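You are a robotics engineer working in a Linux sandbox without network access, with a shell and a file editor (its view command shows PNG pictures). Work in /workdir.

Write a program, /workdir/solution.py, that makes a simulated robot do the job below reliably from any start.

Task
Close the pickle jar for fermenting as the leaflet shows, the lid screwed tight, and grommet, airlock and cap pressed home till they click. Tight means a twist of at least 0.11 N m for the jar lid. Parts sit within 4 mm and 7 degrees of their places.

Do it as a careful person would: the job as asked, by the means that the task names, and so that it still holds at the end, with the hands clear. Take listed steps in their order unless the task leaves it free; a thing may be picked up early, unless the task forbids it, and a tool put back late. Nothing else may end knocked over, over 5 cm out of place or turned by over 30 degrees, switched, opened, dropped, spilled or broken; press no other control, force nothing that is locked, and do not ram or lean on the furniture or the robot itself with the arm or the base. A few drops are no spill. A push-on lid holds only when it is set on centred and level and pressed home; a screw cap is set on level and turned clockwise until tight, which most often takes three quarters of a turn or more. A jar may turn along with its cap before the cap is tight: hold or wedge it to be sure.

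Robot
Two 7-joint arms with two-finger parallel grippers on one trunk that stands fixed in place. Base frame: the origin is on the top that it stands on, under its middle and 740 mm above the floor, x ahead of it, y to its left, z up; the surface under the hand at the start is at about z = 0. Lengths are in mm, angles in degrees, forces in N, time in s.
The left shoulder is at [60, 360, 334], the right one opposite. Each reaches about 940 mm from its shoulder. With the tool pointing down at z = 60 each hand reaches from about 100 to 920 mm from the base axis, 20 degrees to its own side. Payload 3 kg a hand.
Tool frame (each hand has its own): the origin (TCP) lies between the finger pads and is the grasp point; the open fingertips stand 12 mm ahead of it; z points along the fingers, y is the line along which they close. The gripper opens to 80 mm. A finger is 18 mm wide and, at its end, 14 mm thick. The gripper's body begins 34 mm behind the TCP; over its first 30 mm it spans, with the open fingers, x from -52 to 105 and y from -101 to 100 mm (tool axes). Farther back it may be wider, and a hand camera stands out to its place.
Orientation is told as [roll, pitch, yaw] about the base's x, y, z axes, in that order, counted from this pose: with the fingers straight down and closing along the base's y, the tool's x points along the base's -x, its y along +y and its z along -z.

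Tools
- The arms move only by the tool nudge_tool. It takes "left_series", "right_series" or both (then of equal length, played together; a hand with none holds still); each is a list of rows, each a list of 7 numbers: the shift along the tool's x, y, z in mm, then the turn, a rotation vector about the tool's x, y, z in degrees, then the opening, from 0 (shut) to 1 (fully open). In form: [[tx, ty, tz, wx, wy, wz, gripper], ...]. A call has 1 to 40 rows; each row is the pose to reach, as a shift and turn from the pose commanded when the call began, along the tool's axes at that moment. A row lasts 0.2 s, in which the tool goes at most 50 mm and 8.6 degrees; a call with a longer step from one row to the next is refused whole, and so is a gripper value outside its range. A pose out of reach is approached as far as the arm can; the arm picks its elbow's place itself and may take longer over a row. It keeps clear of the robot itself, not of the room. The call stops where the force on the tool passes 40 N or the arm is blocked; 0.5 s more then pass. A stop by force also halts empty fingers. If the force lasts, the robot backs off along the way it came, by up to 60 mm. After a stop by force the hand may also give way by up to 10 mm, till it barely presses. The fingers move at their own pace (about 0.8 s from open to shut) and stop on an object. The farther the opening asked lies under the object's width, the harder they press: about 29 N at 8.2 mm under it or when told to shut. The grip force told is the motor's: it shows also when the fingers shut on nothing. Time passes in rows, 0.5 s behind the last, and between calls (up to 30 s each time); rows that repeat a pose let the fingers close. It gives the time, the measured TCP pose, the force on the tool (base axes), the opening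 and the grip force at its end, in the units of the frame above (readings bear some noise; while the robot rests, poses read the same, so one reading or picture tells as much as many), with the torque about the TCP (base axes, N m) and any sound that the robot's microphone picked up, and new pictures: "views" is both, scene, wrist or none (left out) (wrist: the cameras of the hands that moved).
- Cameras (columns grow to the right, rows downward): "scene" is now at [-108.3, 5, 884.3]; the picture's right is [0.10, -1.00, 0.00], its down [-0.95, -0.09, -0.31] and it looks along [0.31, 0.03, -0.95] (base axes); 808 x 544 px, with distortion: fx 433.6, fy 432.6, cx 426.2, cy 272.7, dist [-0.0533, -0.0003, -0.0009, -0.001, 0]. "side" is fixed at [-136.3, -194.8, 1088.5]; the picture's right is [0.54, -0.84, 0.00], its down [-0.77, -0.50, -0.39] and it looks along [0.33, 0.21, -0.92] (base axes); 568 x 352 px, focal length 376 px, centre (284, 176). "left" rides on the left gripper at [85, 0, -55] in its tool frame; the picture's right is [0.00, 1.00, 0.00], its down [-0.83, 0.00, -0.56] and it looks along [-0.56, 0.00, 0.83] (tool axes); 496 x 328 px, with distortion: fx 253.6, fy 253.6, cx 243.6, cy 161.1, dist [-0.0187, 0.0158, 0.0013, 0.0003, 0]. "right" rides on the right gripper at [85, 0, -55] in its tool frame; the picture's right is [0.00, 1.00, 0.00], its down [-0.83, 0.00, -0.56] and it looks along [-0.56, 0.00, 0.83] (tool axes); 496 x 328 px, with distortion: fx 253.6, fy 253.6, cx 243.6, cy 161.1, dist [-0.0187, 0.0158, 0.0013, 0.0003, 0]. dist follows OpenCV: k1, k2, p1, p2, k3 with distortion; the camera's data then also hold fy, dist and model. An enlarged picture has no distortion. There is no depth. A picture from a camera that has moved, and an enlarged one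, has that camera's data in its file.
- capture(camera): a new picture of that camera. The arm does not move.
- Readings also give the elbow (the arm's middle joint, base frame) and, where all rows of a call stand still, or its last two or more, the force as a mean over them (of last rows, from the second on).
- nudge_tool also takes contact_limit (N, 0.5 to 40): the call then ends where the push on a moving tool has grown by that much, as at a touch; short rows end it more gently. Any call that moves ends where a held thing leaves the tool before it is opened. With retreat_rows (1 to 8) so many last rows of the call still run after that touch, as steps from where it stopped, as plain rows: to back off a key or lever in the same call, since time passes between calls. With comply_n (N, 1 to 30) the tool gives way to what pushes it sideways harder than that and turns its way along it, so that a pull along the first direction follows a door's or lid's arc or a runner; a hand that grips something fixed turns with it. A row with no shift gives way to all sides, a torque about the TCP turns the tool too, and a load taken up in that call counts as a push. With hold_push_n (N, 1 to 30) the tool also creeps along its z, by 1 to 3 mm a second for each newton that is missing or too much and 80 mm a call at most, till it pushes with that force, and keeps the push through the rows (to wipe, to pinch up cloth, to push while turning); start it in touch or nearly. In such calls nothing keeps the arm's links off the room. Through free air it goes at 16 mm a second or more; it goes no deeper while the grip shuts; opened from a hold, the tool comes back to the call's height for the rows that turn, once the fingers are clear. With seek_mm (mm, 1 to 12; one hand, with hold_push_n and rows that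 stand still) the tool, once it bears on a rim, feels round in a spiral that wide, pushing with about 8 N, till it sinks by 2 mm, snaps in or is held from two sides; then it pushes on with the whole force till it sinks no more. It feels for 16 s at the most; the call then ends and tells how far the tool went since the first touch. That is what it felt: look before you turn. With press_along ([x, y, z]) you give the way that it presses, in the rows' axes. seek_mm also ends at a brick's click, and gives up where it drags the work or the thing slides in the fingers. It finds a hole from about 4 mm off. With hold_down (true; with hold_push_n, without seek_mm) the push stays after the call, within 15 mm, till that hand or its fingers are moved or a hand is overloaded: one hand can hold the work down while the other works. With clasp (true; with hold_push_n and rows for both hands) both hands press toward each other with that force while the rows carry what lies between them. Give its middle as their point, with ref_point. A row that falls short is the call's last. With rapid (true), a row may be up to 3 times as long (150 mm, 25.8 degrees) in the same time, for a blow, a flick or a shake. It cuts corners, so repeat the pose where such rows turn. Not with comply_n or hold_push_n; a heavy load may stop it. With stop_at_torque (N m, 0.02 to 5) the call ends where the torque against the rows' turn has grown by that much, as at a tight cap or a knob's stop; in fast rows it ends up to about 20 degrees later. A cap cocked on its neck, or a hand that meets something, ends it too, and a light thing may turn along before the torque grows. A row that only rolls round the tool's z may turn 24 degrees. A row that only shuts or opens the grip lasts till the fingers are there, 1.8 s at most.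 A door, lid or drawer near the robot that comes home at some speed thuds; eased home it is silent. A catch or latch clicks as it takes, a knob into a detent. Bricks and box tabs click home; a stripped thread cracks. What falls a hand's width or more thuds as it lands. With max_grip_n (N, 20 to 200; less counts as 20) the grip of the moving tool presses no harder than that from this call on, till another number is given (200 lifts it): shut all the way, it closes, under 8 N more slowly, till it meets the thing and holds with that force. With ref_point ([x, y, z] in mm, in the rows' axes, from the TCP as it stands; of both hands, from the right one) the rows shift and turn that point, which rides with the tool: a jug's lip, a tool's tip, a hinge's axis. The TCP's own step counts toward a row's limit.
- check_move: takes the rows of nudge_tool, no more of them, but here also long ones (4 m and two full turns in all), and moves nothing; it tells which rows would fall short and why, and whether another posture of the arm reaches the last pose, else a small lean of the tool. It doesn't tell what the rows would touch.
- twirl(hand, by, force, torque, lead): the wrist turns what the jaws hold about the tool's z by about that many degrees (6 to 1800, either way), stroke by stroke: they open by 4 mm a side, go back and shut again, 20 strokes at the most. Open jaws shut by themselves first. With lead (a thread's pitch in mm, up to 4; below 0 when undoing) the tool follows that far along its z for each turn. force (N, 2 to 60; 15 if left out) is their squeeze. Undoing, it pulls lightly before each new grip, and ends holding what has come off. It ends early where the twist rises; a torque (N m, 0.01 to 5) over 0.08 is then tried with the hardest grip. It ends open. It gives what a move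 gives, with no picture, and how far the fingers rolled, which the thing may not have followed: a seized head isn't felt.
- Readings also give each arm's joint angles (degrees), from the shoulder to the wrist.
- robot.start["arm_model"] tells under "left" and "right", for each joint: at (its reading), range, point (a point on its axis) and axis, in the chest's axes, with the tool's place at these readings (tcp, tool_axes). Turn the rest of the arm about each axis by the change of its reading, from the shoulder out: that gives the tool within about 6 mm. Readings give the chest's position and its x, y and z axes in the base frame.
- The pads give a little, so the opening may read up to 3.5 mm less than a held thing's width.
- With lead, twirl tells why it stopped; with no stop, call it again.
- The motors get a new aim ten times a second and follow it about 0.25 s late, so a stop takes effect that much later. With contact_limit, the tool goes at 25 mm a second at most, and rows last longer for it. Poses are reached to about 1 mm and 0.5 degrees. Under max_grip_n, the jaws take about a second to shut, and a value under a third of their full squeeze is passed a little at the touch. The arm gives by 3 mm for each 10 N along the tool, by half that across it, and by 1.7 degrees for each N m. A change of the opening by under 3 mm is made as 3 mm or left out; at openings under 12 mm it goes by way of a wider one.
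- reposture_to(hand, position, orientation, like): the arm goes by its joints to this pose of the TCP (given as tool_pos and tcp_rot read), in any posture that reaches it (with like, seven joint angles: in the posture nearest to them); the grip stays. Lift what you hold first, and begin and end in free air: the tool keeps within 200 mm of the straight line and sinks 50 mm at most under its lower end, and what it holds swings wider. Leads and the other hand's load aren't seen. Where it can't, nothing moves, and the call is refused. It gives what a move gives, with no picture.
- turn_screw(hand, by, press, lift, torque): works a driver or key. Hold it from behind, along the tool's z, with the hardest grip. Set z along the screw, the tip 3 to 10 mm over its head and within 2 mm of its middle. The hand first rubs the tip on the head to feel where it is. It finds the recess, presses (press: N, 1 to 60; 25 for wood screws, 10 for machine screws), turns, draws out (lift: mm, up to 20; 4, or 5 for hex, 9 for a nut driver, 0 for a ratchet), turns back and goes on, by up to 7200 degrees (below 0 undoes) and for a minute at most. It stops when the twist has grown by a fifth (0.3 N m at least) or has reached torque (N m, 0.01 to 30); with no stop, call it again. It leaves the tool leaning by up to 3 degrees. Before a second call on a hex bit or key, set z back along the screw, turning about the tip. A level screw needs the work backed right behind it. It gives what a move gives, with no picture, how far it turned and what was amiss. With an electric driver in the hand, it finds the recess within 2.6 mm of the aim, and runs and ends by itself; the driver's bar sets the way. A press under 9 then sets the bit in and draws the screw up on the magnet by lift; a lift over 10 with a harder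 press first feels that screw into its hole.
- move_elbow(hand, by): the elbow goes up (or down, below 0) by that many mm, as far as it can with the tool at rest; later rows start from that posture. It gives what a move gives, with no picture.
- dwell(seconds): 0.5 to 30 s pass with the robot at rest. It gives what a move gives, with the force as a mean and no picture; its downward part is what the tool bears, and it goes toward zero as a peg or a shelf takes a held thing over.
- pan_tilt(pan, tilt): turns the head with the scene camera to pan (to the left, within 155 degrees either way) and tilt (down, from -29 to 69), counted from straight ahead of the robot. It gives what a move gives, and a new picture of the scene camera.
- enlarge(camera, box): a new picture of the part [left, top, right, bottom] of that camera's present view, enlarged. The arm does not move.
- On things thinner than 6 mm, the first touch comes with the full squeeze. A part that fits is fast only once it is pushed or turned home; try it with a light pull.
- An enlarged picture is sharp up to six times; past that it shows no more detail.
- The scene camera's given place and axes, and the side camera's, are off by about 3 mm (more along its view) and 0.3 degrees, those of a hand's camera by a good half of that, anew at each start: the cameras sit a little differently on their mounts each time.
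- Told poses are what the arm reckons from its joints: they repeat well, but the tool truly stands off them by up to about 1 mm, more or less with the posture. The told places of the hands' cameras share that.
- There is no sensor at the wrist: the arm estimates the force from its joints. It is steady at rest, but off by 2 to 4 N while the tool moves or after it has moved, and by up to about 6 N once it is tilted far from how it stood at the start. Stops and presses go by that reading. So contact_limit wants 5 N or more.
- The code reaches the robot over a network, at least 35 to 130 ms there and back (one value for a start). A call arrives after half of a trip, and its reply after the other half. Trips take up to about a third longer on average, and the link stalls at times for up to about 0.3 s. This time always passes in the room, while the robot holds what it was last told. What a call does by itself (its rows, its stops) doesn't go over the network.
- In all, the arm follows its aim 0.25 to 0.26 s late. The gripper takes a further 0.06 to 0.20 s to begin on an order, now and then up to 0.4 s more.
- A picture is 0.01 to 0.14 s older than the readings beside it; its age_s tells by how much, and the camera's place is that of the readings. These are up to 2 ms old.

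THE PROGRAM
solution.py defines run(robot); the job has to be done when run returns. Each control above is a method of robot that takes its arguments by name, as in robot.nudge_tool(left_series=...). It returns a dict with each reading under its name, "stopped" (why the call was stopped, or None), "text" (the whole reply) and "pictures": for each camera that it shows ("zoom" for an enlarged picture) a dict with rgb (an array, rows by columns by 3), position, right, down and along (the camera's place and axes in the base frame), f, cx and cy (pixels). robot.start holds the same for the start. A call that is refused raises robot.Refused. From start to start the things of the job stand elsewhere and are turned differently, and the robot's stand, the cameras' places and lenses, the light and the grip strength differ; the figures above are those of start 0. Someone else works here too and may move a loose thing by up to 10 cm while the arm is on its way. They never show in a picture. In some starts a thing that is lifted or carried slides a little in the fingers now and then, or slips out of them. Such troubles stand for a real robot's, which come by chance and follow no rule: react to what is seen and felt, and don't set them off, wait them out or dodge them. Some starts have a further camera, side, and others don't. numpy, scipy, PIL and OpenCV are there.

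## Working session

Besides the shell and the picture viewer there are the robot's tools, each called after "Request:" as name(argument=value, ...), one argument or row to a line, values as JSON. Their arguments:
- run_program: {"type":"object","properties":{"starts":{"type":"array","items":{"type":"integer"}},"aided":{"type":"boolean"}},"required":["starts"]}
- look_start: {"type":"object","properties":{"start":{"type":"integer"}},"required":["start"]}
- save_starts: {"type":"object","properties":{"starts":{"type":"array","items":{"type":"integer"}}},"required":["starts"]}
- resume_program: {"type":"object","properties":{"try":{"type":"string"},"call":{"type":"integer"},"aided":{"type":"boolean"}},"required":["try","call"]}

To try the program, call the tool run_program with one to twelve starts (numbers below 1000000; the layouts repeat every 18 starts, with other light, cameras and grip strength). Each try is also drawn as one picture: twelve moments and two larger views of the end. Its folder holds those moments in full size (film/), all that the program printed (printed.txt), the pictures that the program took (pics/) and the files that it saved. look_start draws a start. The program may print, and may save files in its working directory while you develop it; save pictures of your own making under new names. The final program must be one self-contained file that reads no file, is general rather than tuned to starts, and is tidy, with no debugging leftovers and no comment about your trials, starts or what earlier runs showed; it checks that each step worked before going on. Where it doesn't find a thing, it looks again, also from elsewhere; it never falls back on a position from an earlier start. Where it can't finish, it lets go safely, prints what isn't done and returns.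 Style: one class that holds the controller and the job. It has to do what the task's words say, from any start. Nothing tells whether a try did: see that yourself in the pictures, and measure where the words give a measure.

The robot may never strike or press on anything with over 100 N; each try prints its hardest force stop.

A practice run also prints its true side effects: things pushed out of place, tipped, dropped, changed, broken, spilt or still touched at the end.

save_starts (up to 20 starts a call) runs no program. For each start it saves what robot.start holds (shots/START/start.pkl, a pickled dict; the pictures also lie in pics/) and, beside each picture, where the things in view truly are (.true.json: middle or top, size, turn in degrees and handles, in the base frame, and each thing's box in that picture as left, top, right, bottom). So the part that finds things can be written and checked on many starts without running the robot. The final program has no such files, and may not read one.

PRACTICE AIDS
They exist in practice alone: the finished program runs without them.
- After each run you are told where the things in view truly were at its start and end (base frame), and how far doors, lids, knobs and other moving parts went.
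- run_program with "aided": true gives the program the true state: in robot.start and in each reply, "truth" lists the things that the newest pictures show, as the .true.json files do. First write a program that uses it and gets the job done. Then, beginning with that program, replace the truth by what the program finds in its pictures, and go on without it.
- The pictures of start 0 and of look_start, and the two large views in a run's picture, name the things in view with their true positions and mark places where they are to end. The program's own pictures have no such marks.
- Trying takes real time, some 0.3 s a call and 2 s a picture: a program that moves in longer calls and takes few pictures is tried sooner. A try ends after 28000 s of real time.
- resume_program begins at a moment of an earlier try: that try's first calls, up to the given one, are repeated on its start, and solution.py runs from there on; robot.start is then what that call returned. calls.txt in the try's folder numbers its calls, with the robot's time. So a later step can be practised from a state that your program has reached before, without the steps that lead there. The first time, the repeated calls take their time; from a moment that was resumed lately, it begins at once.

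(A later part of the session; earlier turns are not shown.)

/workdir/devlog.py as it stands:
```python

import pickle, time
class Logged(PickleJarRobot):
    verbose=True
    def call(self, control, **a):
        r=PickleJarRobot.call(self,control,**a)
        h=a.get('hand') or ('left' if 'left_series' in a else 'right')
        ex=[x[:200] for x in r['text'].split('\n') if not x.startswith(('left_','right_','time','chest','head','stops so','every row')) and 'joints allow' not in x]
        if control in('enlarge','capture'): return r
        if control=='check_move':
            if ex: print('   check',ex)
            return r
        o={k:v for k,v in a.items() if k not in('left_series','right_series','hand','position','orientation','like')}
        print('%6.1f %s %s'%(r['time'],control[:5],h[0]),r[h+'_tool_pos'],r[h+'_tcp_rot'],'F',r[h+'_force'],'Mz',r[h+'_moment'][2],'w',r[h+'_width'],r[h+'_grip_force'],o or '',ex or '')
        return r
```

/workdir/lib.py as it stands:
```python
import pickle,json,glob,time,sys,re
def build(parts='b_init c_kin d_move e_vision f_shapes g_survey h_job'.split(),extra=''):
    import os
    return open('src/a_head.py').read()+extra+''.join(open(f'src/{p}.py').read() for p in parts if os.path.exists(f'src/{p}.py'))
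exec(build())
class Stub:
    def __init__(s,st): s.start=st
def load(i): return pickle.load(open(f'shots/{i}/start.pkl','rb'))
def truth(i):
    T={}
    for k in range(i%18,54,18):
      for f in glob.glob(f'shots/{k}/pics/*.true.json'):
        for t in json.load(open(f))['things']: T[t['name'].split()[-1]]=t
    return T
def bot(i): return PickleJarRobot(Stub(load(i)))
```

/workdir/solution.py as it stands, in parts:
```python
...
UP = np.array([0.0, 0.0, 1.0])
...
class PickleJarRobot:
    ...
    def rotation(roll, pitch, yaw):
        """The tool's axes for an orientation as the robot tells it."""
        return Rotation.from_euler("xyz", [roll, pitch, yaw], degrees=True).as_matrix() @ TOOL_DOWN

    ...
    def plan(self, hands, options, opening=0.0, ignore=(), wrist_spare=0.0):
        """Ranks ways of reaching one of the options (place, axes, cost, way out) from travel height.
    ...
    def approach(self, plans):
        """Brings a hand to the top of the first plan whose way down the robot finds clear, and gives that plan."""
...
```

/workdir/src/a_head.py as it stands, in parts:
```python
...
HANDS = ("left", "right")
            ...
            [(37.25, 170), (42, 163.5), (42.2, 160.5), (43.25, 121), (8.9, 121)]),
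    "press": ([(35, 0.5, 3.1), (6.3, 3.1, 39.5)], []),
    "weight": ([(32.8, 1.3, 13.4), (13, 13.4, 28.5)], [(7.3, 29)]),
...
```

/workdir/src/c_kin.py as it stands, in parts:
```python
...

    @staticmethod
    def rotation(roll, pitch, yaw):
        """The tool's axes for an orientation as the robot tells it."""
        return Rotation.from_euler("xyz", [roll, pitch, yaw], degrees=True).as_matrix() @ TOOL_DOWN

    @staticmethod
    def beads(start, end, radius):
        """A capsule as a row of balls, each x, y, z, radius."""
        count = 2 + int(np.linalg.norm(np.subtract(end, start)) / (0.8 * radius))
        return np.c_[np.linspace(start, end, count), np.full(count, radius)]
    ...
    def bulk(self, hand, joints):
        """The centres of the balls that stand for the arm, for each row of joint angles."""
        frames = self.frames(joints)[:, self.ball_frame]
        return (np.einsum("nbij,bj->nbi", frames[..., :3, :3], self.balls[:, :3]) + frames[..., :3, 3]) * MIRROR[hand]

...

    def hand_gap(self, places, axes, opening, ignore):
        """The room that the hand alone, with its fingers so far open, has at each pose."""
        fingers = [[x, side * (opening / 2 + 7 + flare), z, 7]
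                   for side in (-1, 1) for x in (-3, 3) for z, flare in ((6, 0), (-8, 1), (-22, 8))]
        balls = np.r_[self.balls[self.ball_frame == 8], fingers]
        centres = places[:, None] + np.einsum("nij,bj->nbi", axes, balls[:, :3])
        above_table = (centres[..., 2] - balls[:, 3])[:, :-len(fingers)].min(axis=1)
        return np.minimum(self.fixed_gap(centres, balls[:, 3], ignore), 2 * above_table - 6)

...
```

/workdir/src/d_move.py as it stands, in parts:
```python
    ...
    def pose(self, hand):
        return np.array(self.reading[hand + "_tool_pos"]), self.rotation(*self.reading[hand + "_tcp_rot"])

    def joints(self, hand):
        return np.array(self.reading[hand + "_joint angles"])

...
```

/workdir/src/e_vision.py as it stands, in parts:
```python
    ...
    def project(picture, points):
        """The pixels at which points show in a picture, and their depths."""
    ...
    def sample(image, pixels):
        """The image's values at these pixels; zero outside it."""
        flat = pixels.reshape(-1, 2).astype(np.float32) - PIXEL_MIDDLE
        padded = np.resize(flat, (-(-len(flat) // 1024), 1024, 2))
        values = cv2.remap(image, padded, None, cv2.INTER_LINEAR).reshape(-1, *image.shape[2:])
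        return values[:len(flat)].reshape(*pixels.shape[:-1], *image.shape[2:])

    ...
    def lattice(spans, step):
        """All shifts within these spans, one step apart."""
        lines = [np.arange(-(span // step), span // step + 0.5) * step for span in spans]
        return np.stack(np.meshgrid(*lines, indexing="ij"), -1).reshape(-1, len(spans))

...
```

View /workdir/v/a.png

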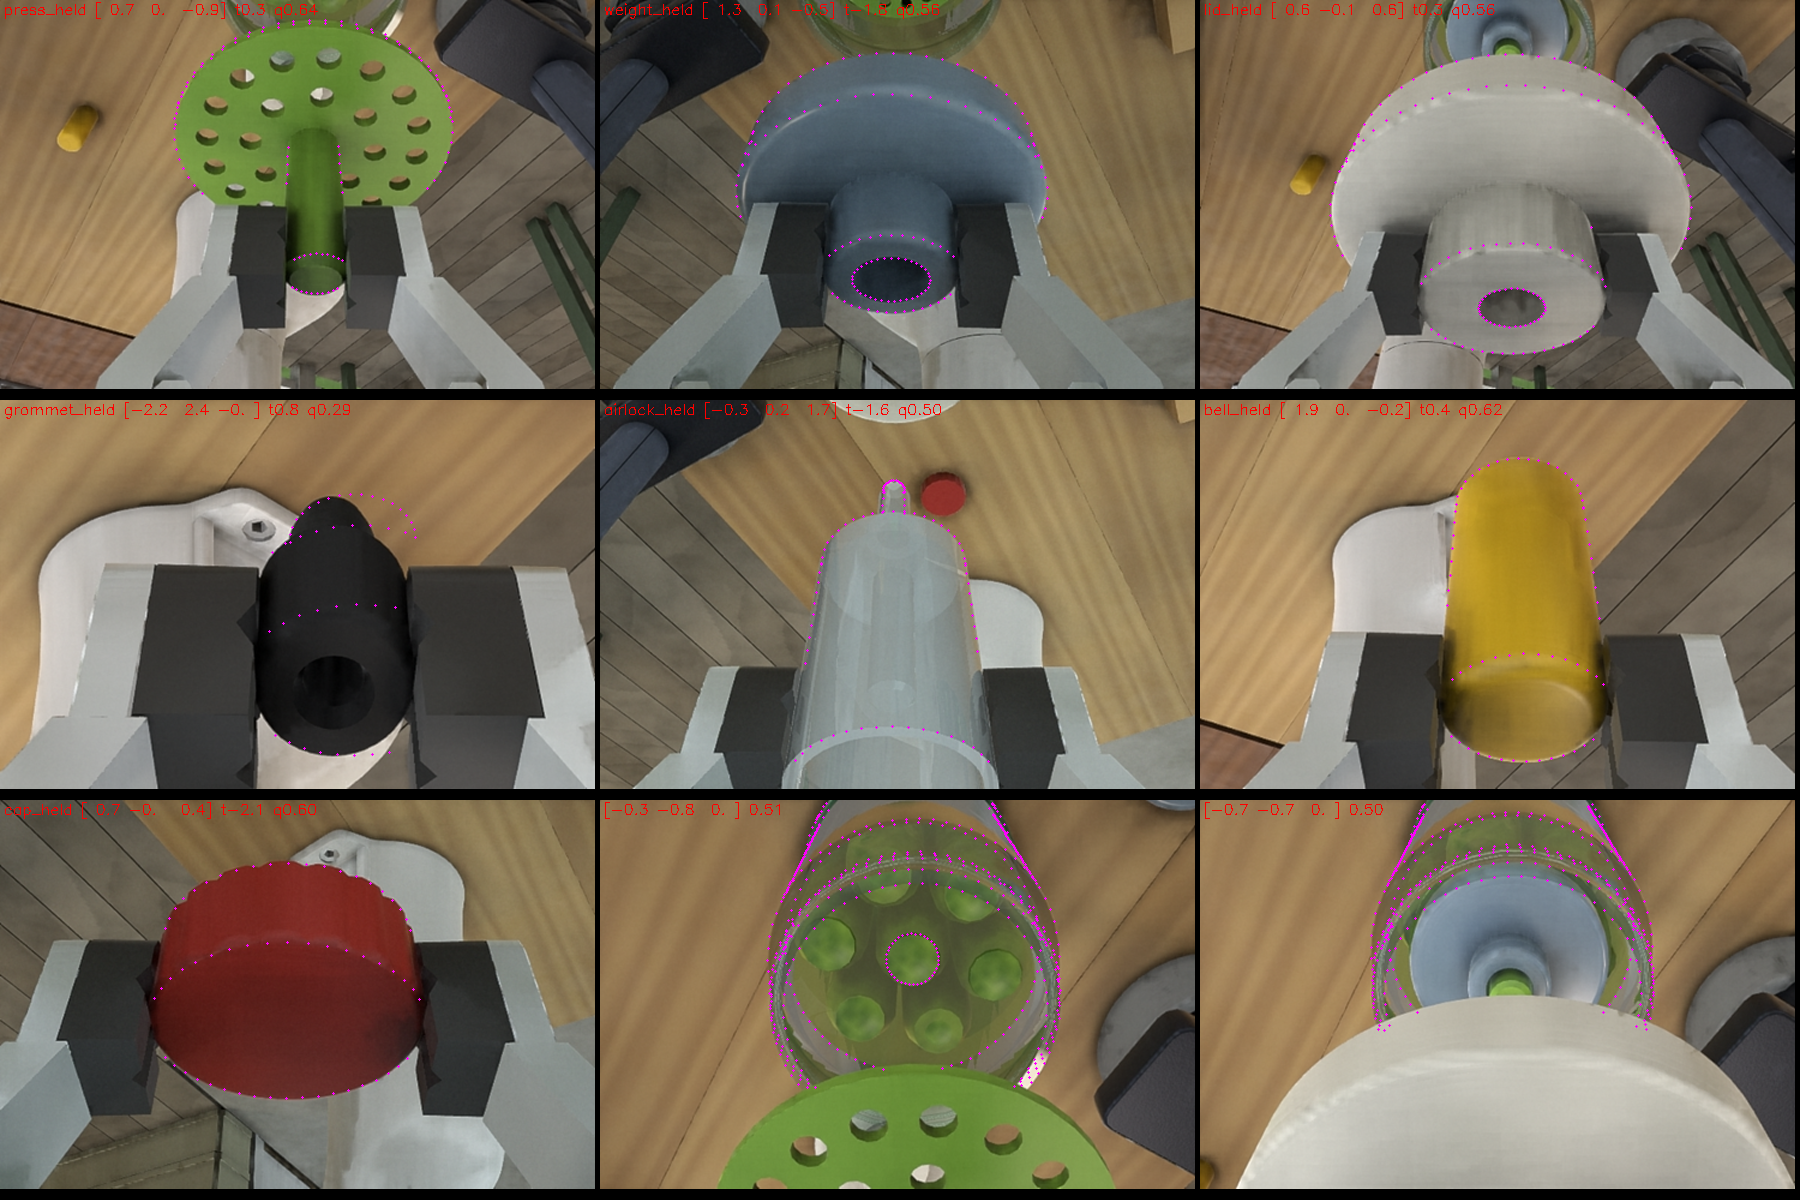

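```bash
cd /workdir && python3 - <<'E'
s=open('src/a_head.py').read()
a=s.index('    "press": (['); b=s.index('}\nLEAFLET')
s=s[:a]+'''    "press": ([(34.9, 0.8, 3.3), (6.3, 3.3, 39.4)], []),
    "weight": ([(32.6, 1.3, 13.6), (13, 13.6, 28.4)], [(7.3, 29.1)]),
    "lid": ([(45.1, 1.6, 16.3), (20.8, 16.3, 34.3)], [(7.3, 34.8)]),
    "grommet": ([(6.6, 0.4, 9), (11.4, 9, 18.4)], [(5.5, 18)]),
    "airlock": ([(3.7, 1.5, 32.4), (16, 32.4, 82)], [(14, 81.8)]),
    "bell": ([(10.8, 3.3, 42.8)], []),
    "cap": ([(18.7, 0, 13)], []),
'''+s[b:]
open('src/a_head.py','w').write(s)
E
cat > src/g_survey.py <<'E'

    # ------------------------------------------------------------------ finding things

    def view(self, picture):
        """Adds to a picture the depth at which the robot shows in it and its colours relative to the table's wood."""
        balls = [self.mast] + [np.c_[self.bulk(hand, self.joints(hand))[0], self.balls[:, 3]] for hand in HANDS]
        for hand in HANDS:
            place, axes = self.pose(hand)
            fingers = self.finger_balls(self.reading[hand + "_width"])
            balls.append(np.c_[place + fingers[:, :3] @ axes.T, fingers[:, 3] + 4])
        balls = np.vstack(balls)
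        pixels, depths = self.project(picture, balls[:, :3])
        slant = np.linalg.norm(balls[:, :3] - picture["position"], axis=1) / np.maximum(depths, 1)
        robot = np.full(picture["rgb"].shape[:2], 1e4, np.float32)
        for i in np.argsort(-depths):
            if depths[i] > 1.5 * balls[i, 3] + 40 and slant[i] < 1.8:
                radius = (balls[i, 3] + 2) * picture["f"] / depths[i] * np.sqrt(slant[i])
                cv2.circle(robot, tuple(pixels[i].astype(int).tolist()), int(radius) + 1, float(depths[i]), -1)
        red, green, blue = np.moveaxis(np.log(picture["rgb"].astype(np.float32) + 6), -1, 0)
        view = dict(picture, robot=robot, colour=np.dstack([red - green, blue - green, green]))
        table = np.c_[self.lattice((240, 450), 15) + [230, 0]] @ np.eye(3)[:2]
        colours = self.sample(view["colour"], self.project(view, table[self.in_sight(view, table)])[0])
        woody = (np.abs(colours[:, :2] - WOOD) < WOOD_SPREAD).all(axis=1)
        if woody.sum() < 60:
            return None
        view["colour"] -= np.median(colours[woody], axis=0)
        return view

    def in_sight(self, view, points):
        """Which points lie in the picture and are not hidden by the robot."""
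        pixels, depths = self.project(view, points)
        return (depths > 50) & (self.sample(view["robot"], pixels) > depths)
E
python3 - <<'E'
s=open('/workdir/src/c_kin.py').read()
s=s.replace('''    def hand_gap(self, places, axes, opening, ignore):
        """The room that the hand alone, with its fingers so far open, has at each pose."""
        fingers = [[x, side * (opening / 2 + 7 + flare), z, 7]
                   for side in (-1, 1) for x in (-3, 3) for z, flare in ((6, 0), (-8, 1), (-22, 8))]
''','''    @staticmethod
    def finger_balls(opening):
        return np.array([[x, side * (opening / 2 + 7 + flare), z, 7]
                         for side in (-1, 1) for x in (-3, 3) for z, flare in ((6, 0), (-8, 1), (-22, 8))])

    def hand_gap(self, places, axes, opening, ignore):
        """The room that the hand alone, with its fingers so far open, has at each pose."""
        fingers = self.finger_balls(opening)
''')
open('/workdir/src/c_kin.py','w').write(s)
open('/workdir/src/a_head.py','a').write('WOOD, WOOD_SPREAD = (0.24, -0.42), (0.2, 0.28)\n')
E
cat > t_col.py <<'E'
from lib import *
import collections
S=collections.defaultdict(list); W=[]
SP=dict(press=(30,3),weight=(26,14),lid=(36,17),grommet=(7,16),airlock=(10,62),bell=(7,30),cap=(13,12),jar=(30,110),block=(18,28),wood=(0,0))
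for i in range(54):
    j=bot(i); T=truth(i)
    for c in('scene','side'):
        p=j.reading['pictures'][c]; v=j.view(p)
        if v is None: print('no wood',i,c); continue
        r,g,b=np.log(p['rgb'][5,5].astype(float)+6); W.append(np.array([r-g,b-g,g])-v['colour'][5,5])
        for n,(r,z) in SP.items():
            if n=='wood': P=np.c_[j.lattice((150,300),23)+[200,0]]@np.eye(3)[:2]; P=P[[min(np.hypot(*(q[:2]-t['centre'][:2])) for t in T.values())>100 for q in P]] if i%18 not in(5,8) else P[:0]
            else:
                L=j.lattice((r,r),r/2.5); L=L[np.hypot(*L.T)<=r]; P=np.c_[L+T[n]['centre'][:2],np.full(len(L),z+T[n]['foot_top_z'][0])]
            if not len(P): continue
            ok=j.in_sight(v,P)
            if ok.all() or (n=='wood' and ok.any()): S[n].append(j.sample(v['colour'],j.project(v,P[ok])[0]))
W=np.array(W); print('wood',W.mean(0),W.std(0),W.min(0),W.max(0))
im=np.full((800,1600,3),255,np.uint8); COL=dict(press=(0,200,0),weight=(255,100,0),lid=(200,200,200),grommet=(0,0,0),airlock=(255,0,255),bell=(0,200,255),cap=(0,0,255),jar=(0,90,0),block=(0,128,128),wood=(40,80,140))
for n,L in S.items():
    M=np.array([np.median(x,0) for x in L]); A=np.vstack(L); print(n,len(L),'med',np.median(M,0).round(2),'p5',np.percentile(M,5,0).round(2),'p95',np.percentile(M,95,0).round(2))
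    for a,b,l in (M if n!='wood' else A[::10]):
        cv2.circle(im,(int(300+a*330),int(400-b*330)),2,COL[n],-1); cv2.circle(im,(int(1200+b*330),int(300-l*250)),2,COL[n],-1)
cv2.imwrite('v/a.png',im)
E
python3 t_col.py
```

```text
Traceback (most recent call last):
  File "/workdir/t_col.py", line 14, in <module>
    L=j.lattice((r,r),r/2.5); L=L[np.hypot(*L.T)<=r]; P=np.c_[L+T[n]['centre'][:2],np.full(len(L),z+T[n]['foot_top_z'][0])]
                                                                ~^^^
KeyError: 'block'
```

View /workdir/v/a.png

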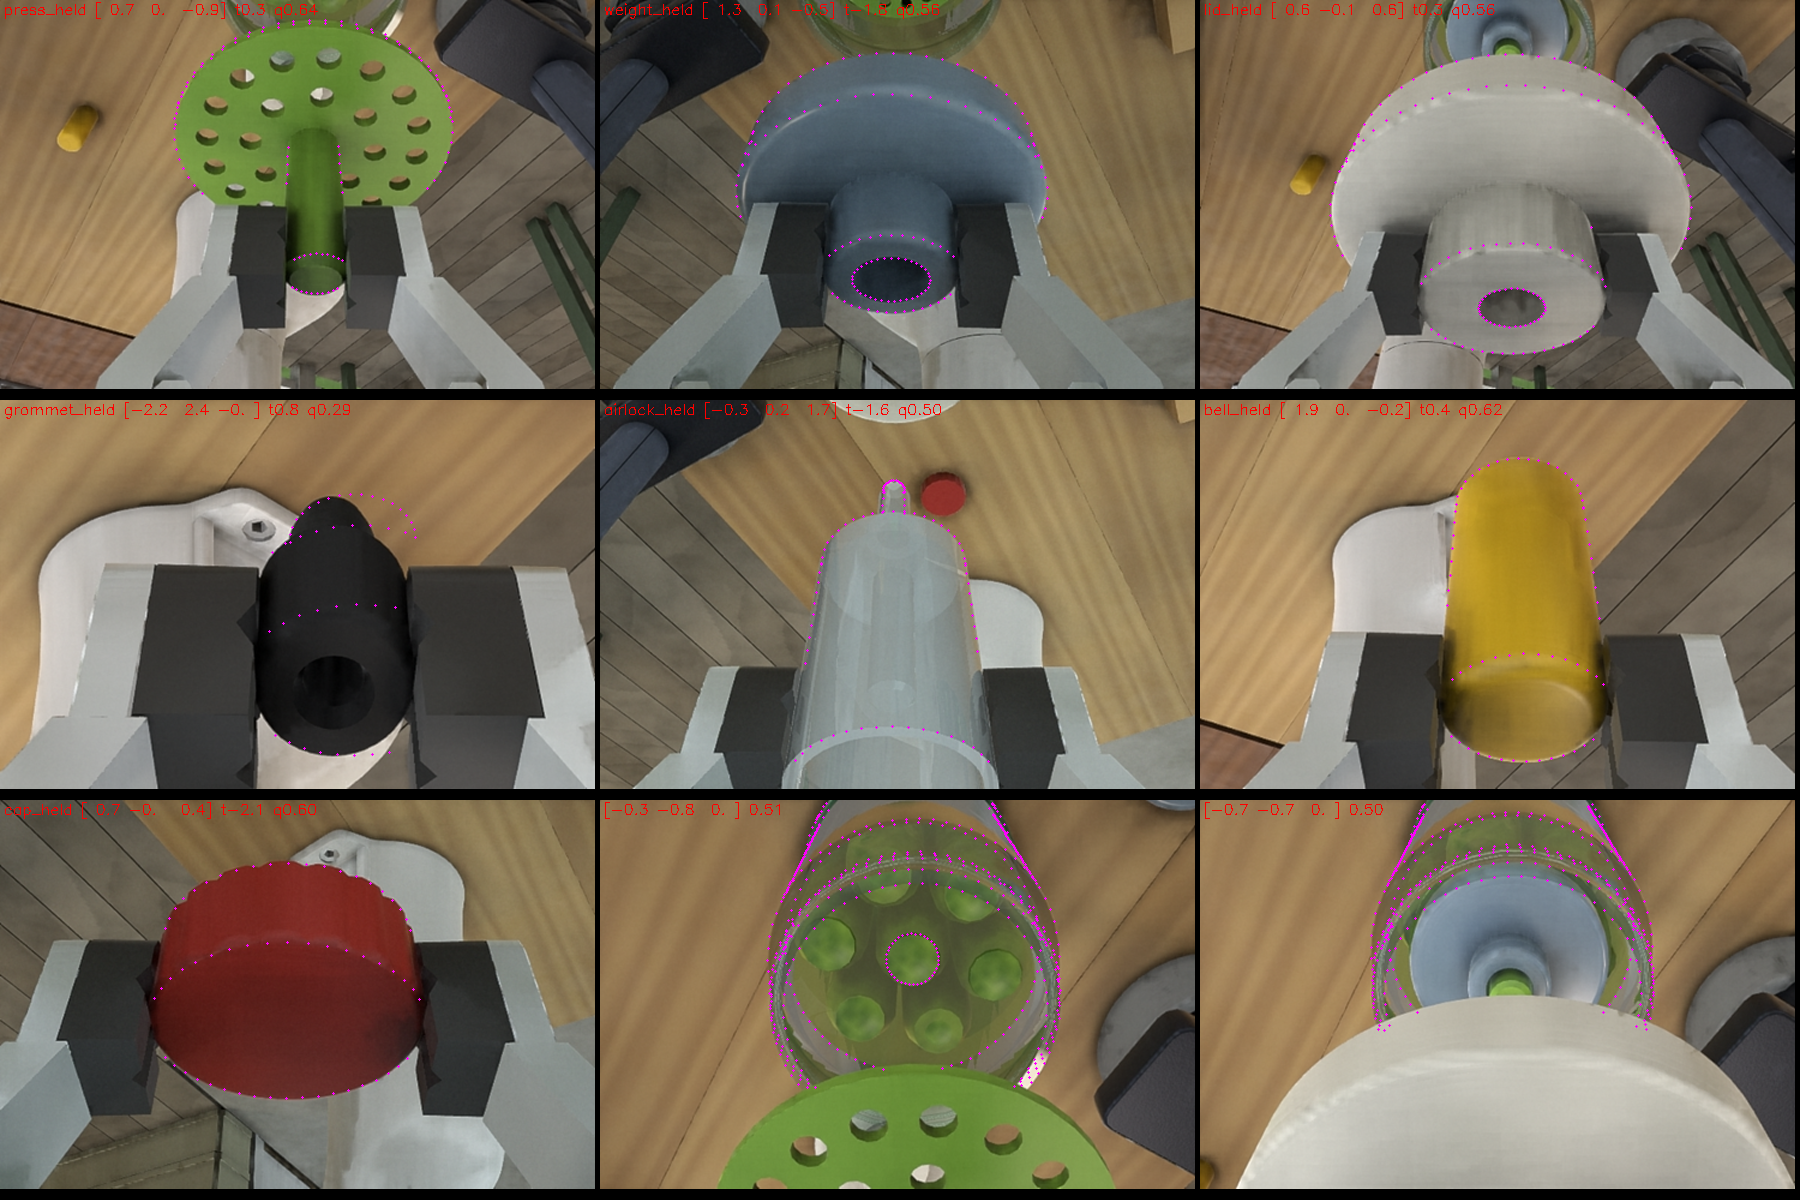

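```bash
cd /workdir && sed -i 's/,block=(18,28)//' t_col.py && python3 t_col.py
cat > mk.sh <<'E'
python3 - <<'F'
import lib
open('solution.py','w').write(lib.build()+open('devlog.py').read()+open('e.py').read())
F
E
cat > e.py <<'E'
def run(robot):
    j=Logged(robot); V=[]
    def keep(c):
        r=j.call('capture',camera=c); V.append((c,r['pictures'][c],{k:v for k,v in j.reading.items() if k not in('pictures','truth')}))
    for y in (-230,230):
        O=[]
        for yaw in (0,-15,15,180):
            R=j.rotation(0,34,yaw); O.append((np.array([230,y,560.])-R@[85,0,-55],R,abs(yaw)*.05,0*UP))
        pl=j.approach(j.plan(HANDS,O,80)); keep(pl['hand']); keep('scene')
    keep('side'); pickle.dump(V,open('views.pkl','wb'))
E
sh mk.sh
```

```text
wood [ 0.19835873 -0.36102995  4.85345728] [0.03475017 0.03854397 0.12058975] [ 0.09710442 -0.448382    4.1566743 ] [ 0.29331055 -0.26522408  5.12463615]
press 87 med [-0.39 -0.35 -0.07] p5 [-0.45 -0.46 -0.22] p95 [-0.36 -0.18  0.1 ]
weight 104 med [-0.32  0.45 -0.05] p5 [-0.34  0.4  -0.22] p95 [-0.28  0.48  0.07]
lid 100 med [-0.18  0.29  0.46] p5 [-0.2   0.26  0.31] p95 [-0.16  0.33  0.64]
grommet 108 med [-0.14  0.31 -1.12] p5 [-0.19  0.01 -1.51] p95 [ 0.01  0.37 -0.87]
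airlock 99 med [-0.19  0.32  0.32] p5 [-0.22  0.26  0.04] p95 [-0.14  0.35  0.48]
bell 95 med [ 0.01 -0.68  0.12] p5 [-0.03 -1.03 -0.26] p95 [ 0.06 -0.48  0.36]
cap 101 med [ 0.77  0.25 -0.68] p5 [ 0.58  0.21 -0.84] p95 [ 0.86  0.3  -0.46]
jar 107 med [-0.31 -0.1  -0.21] p5 [-0.33 -0.17 -0.33] p95 [-0.27  0.12  0.01]
wood 96 med [-0.   -0.    0.03] p5 [-0.15 -0.01 -0.09] p95 [0.   0.04 0.07]
```

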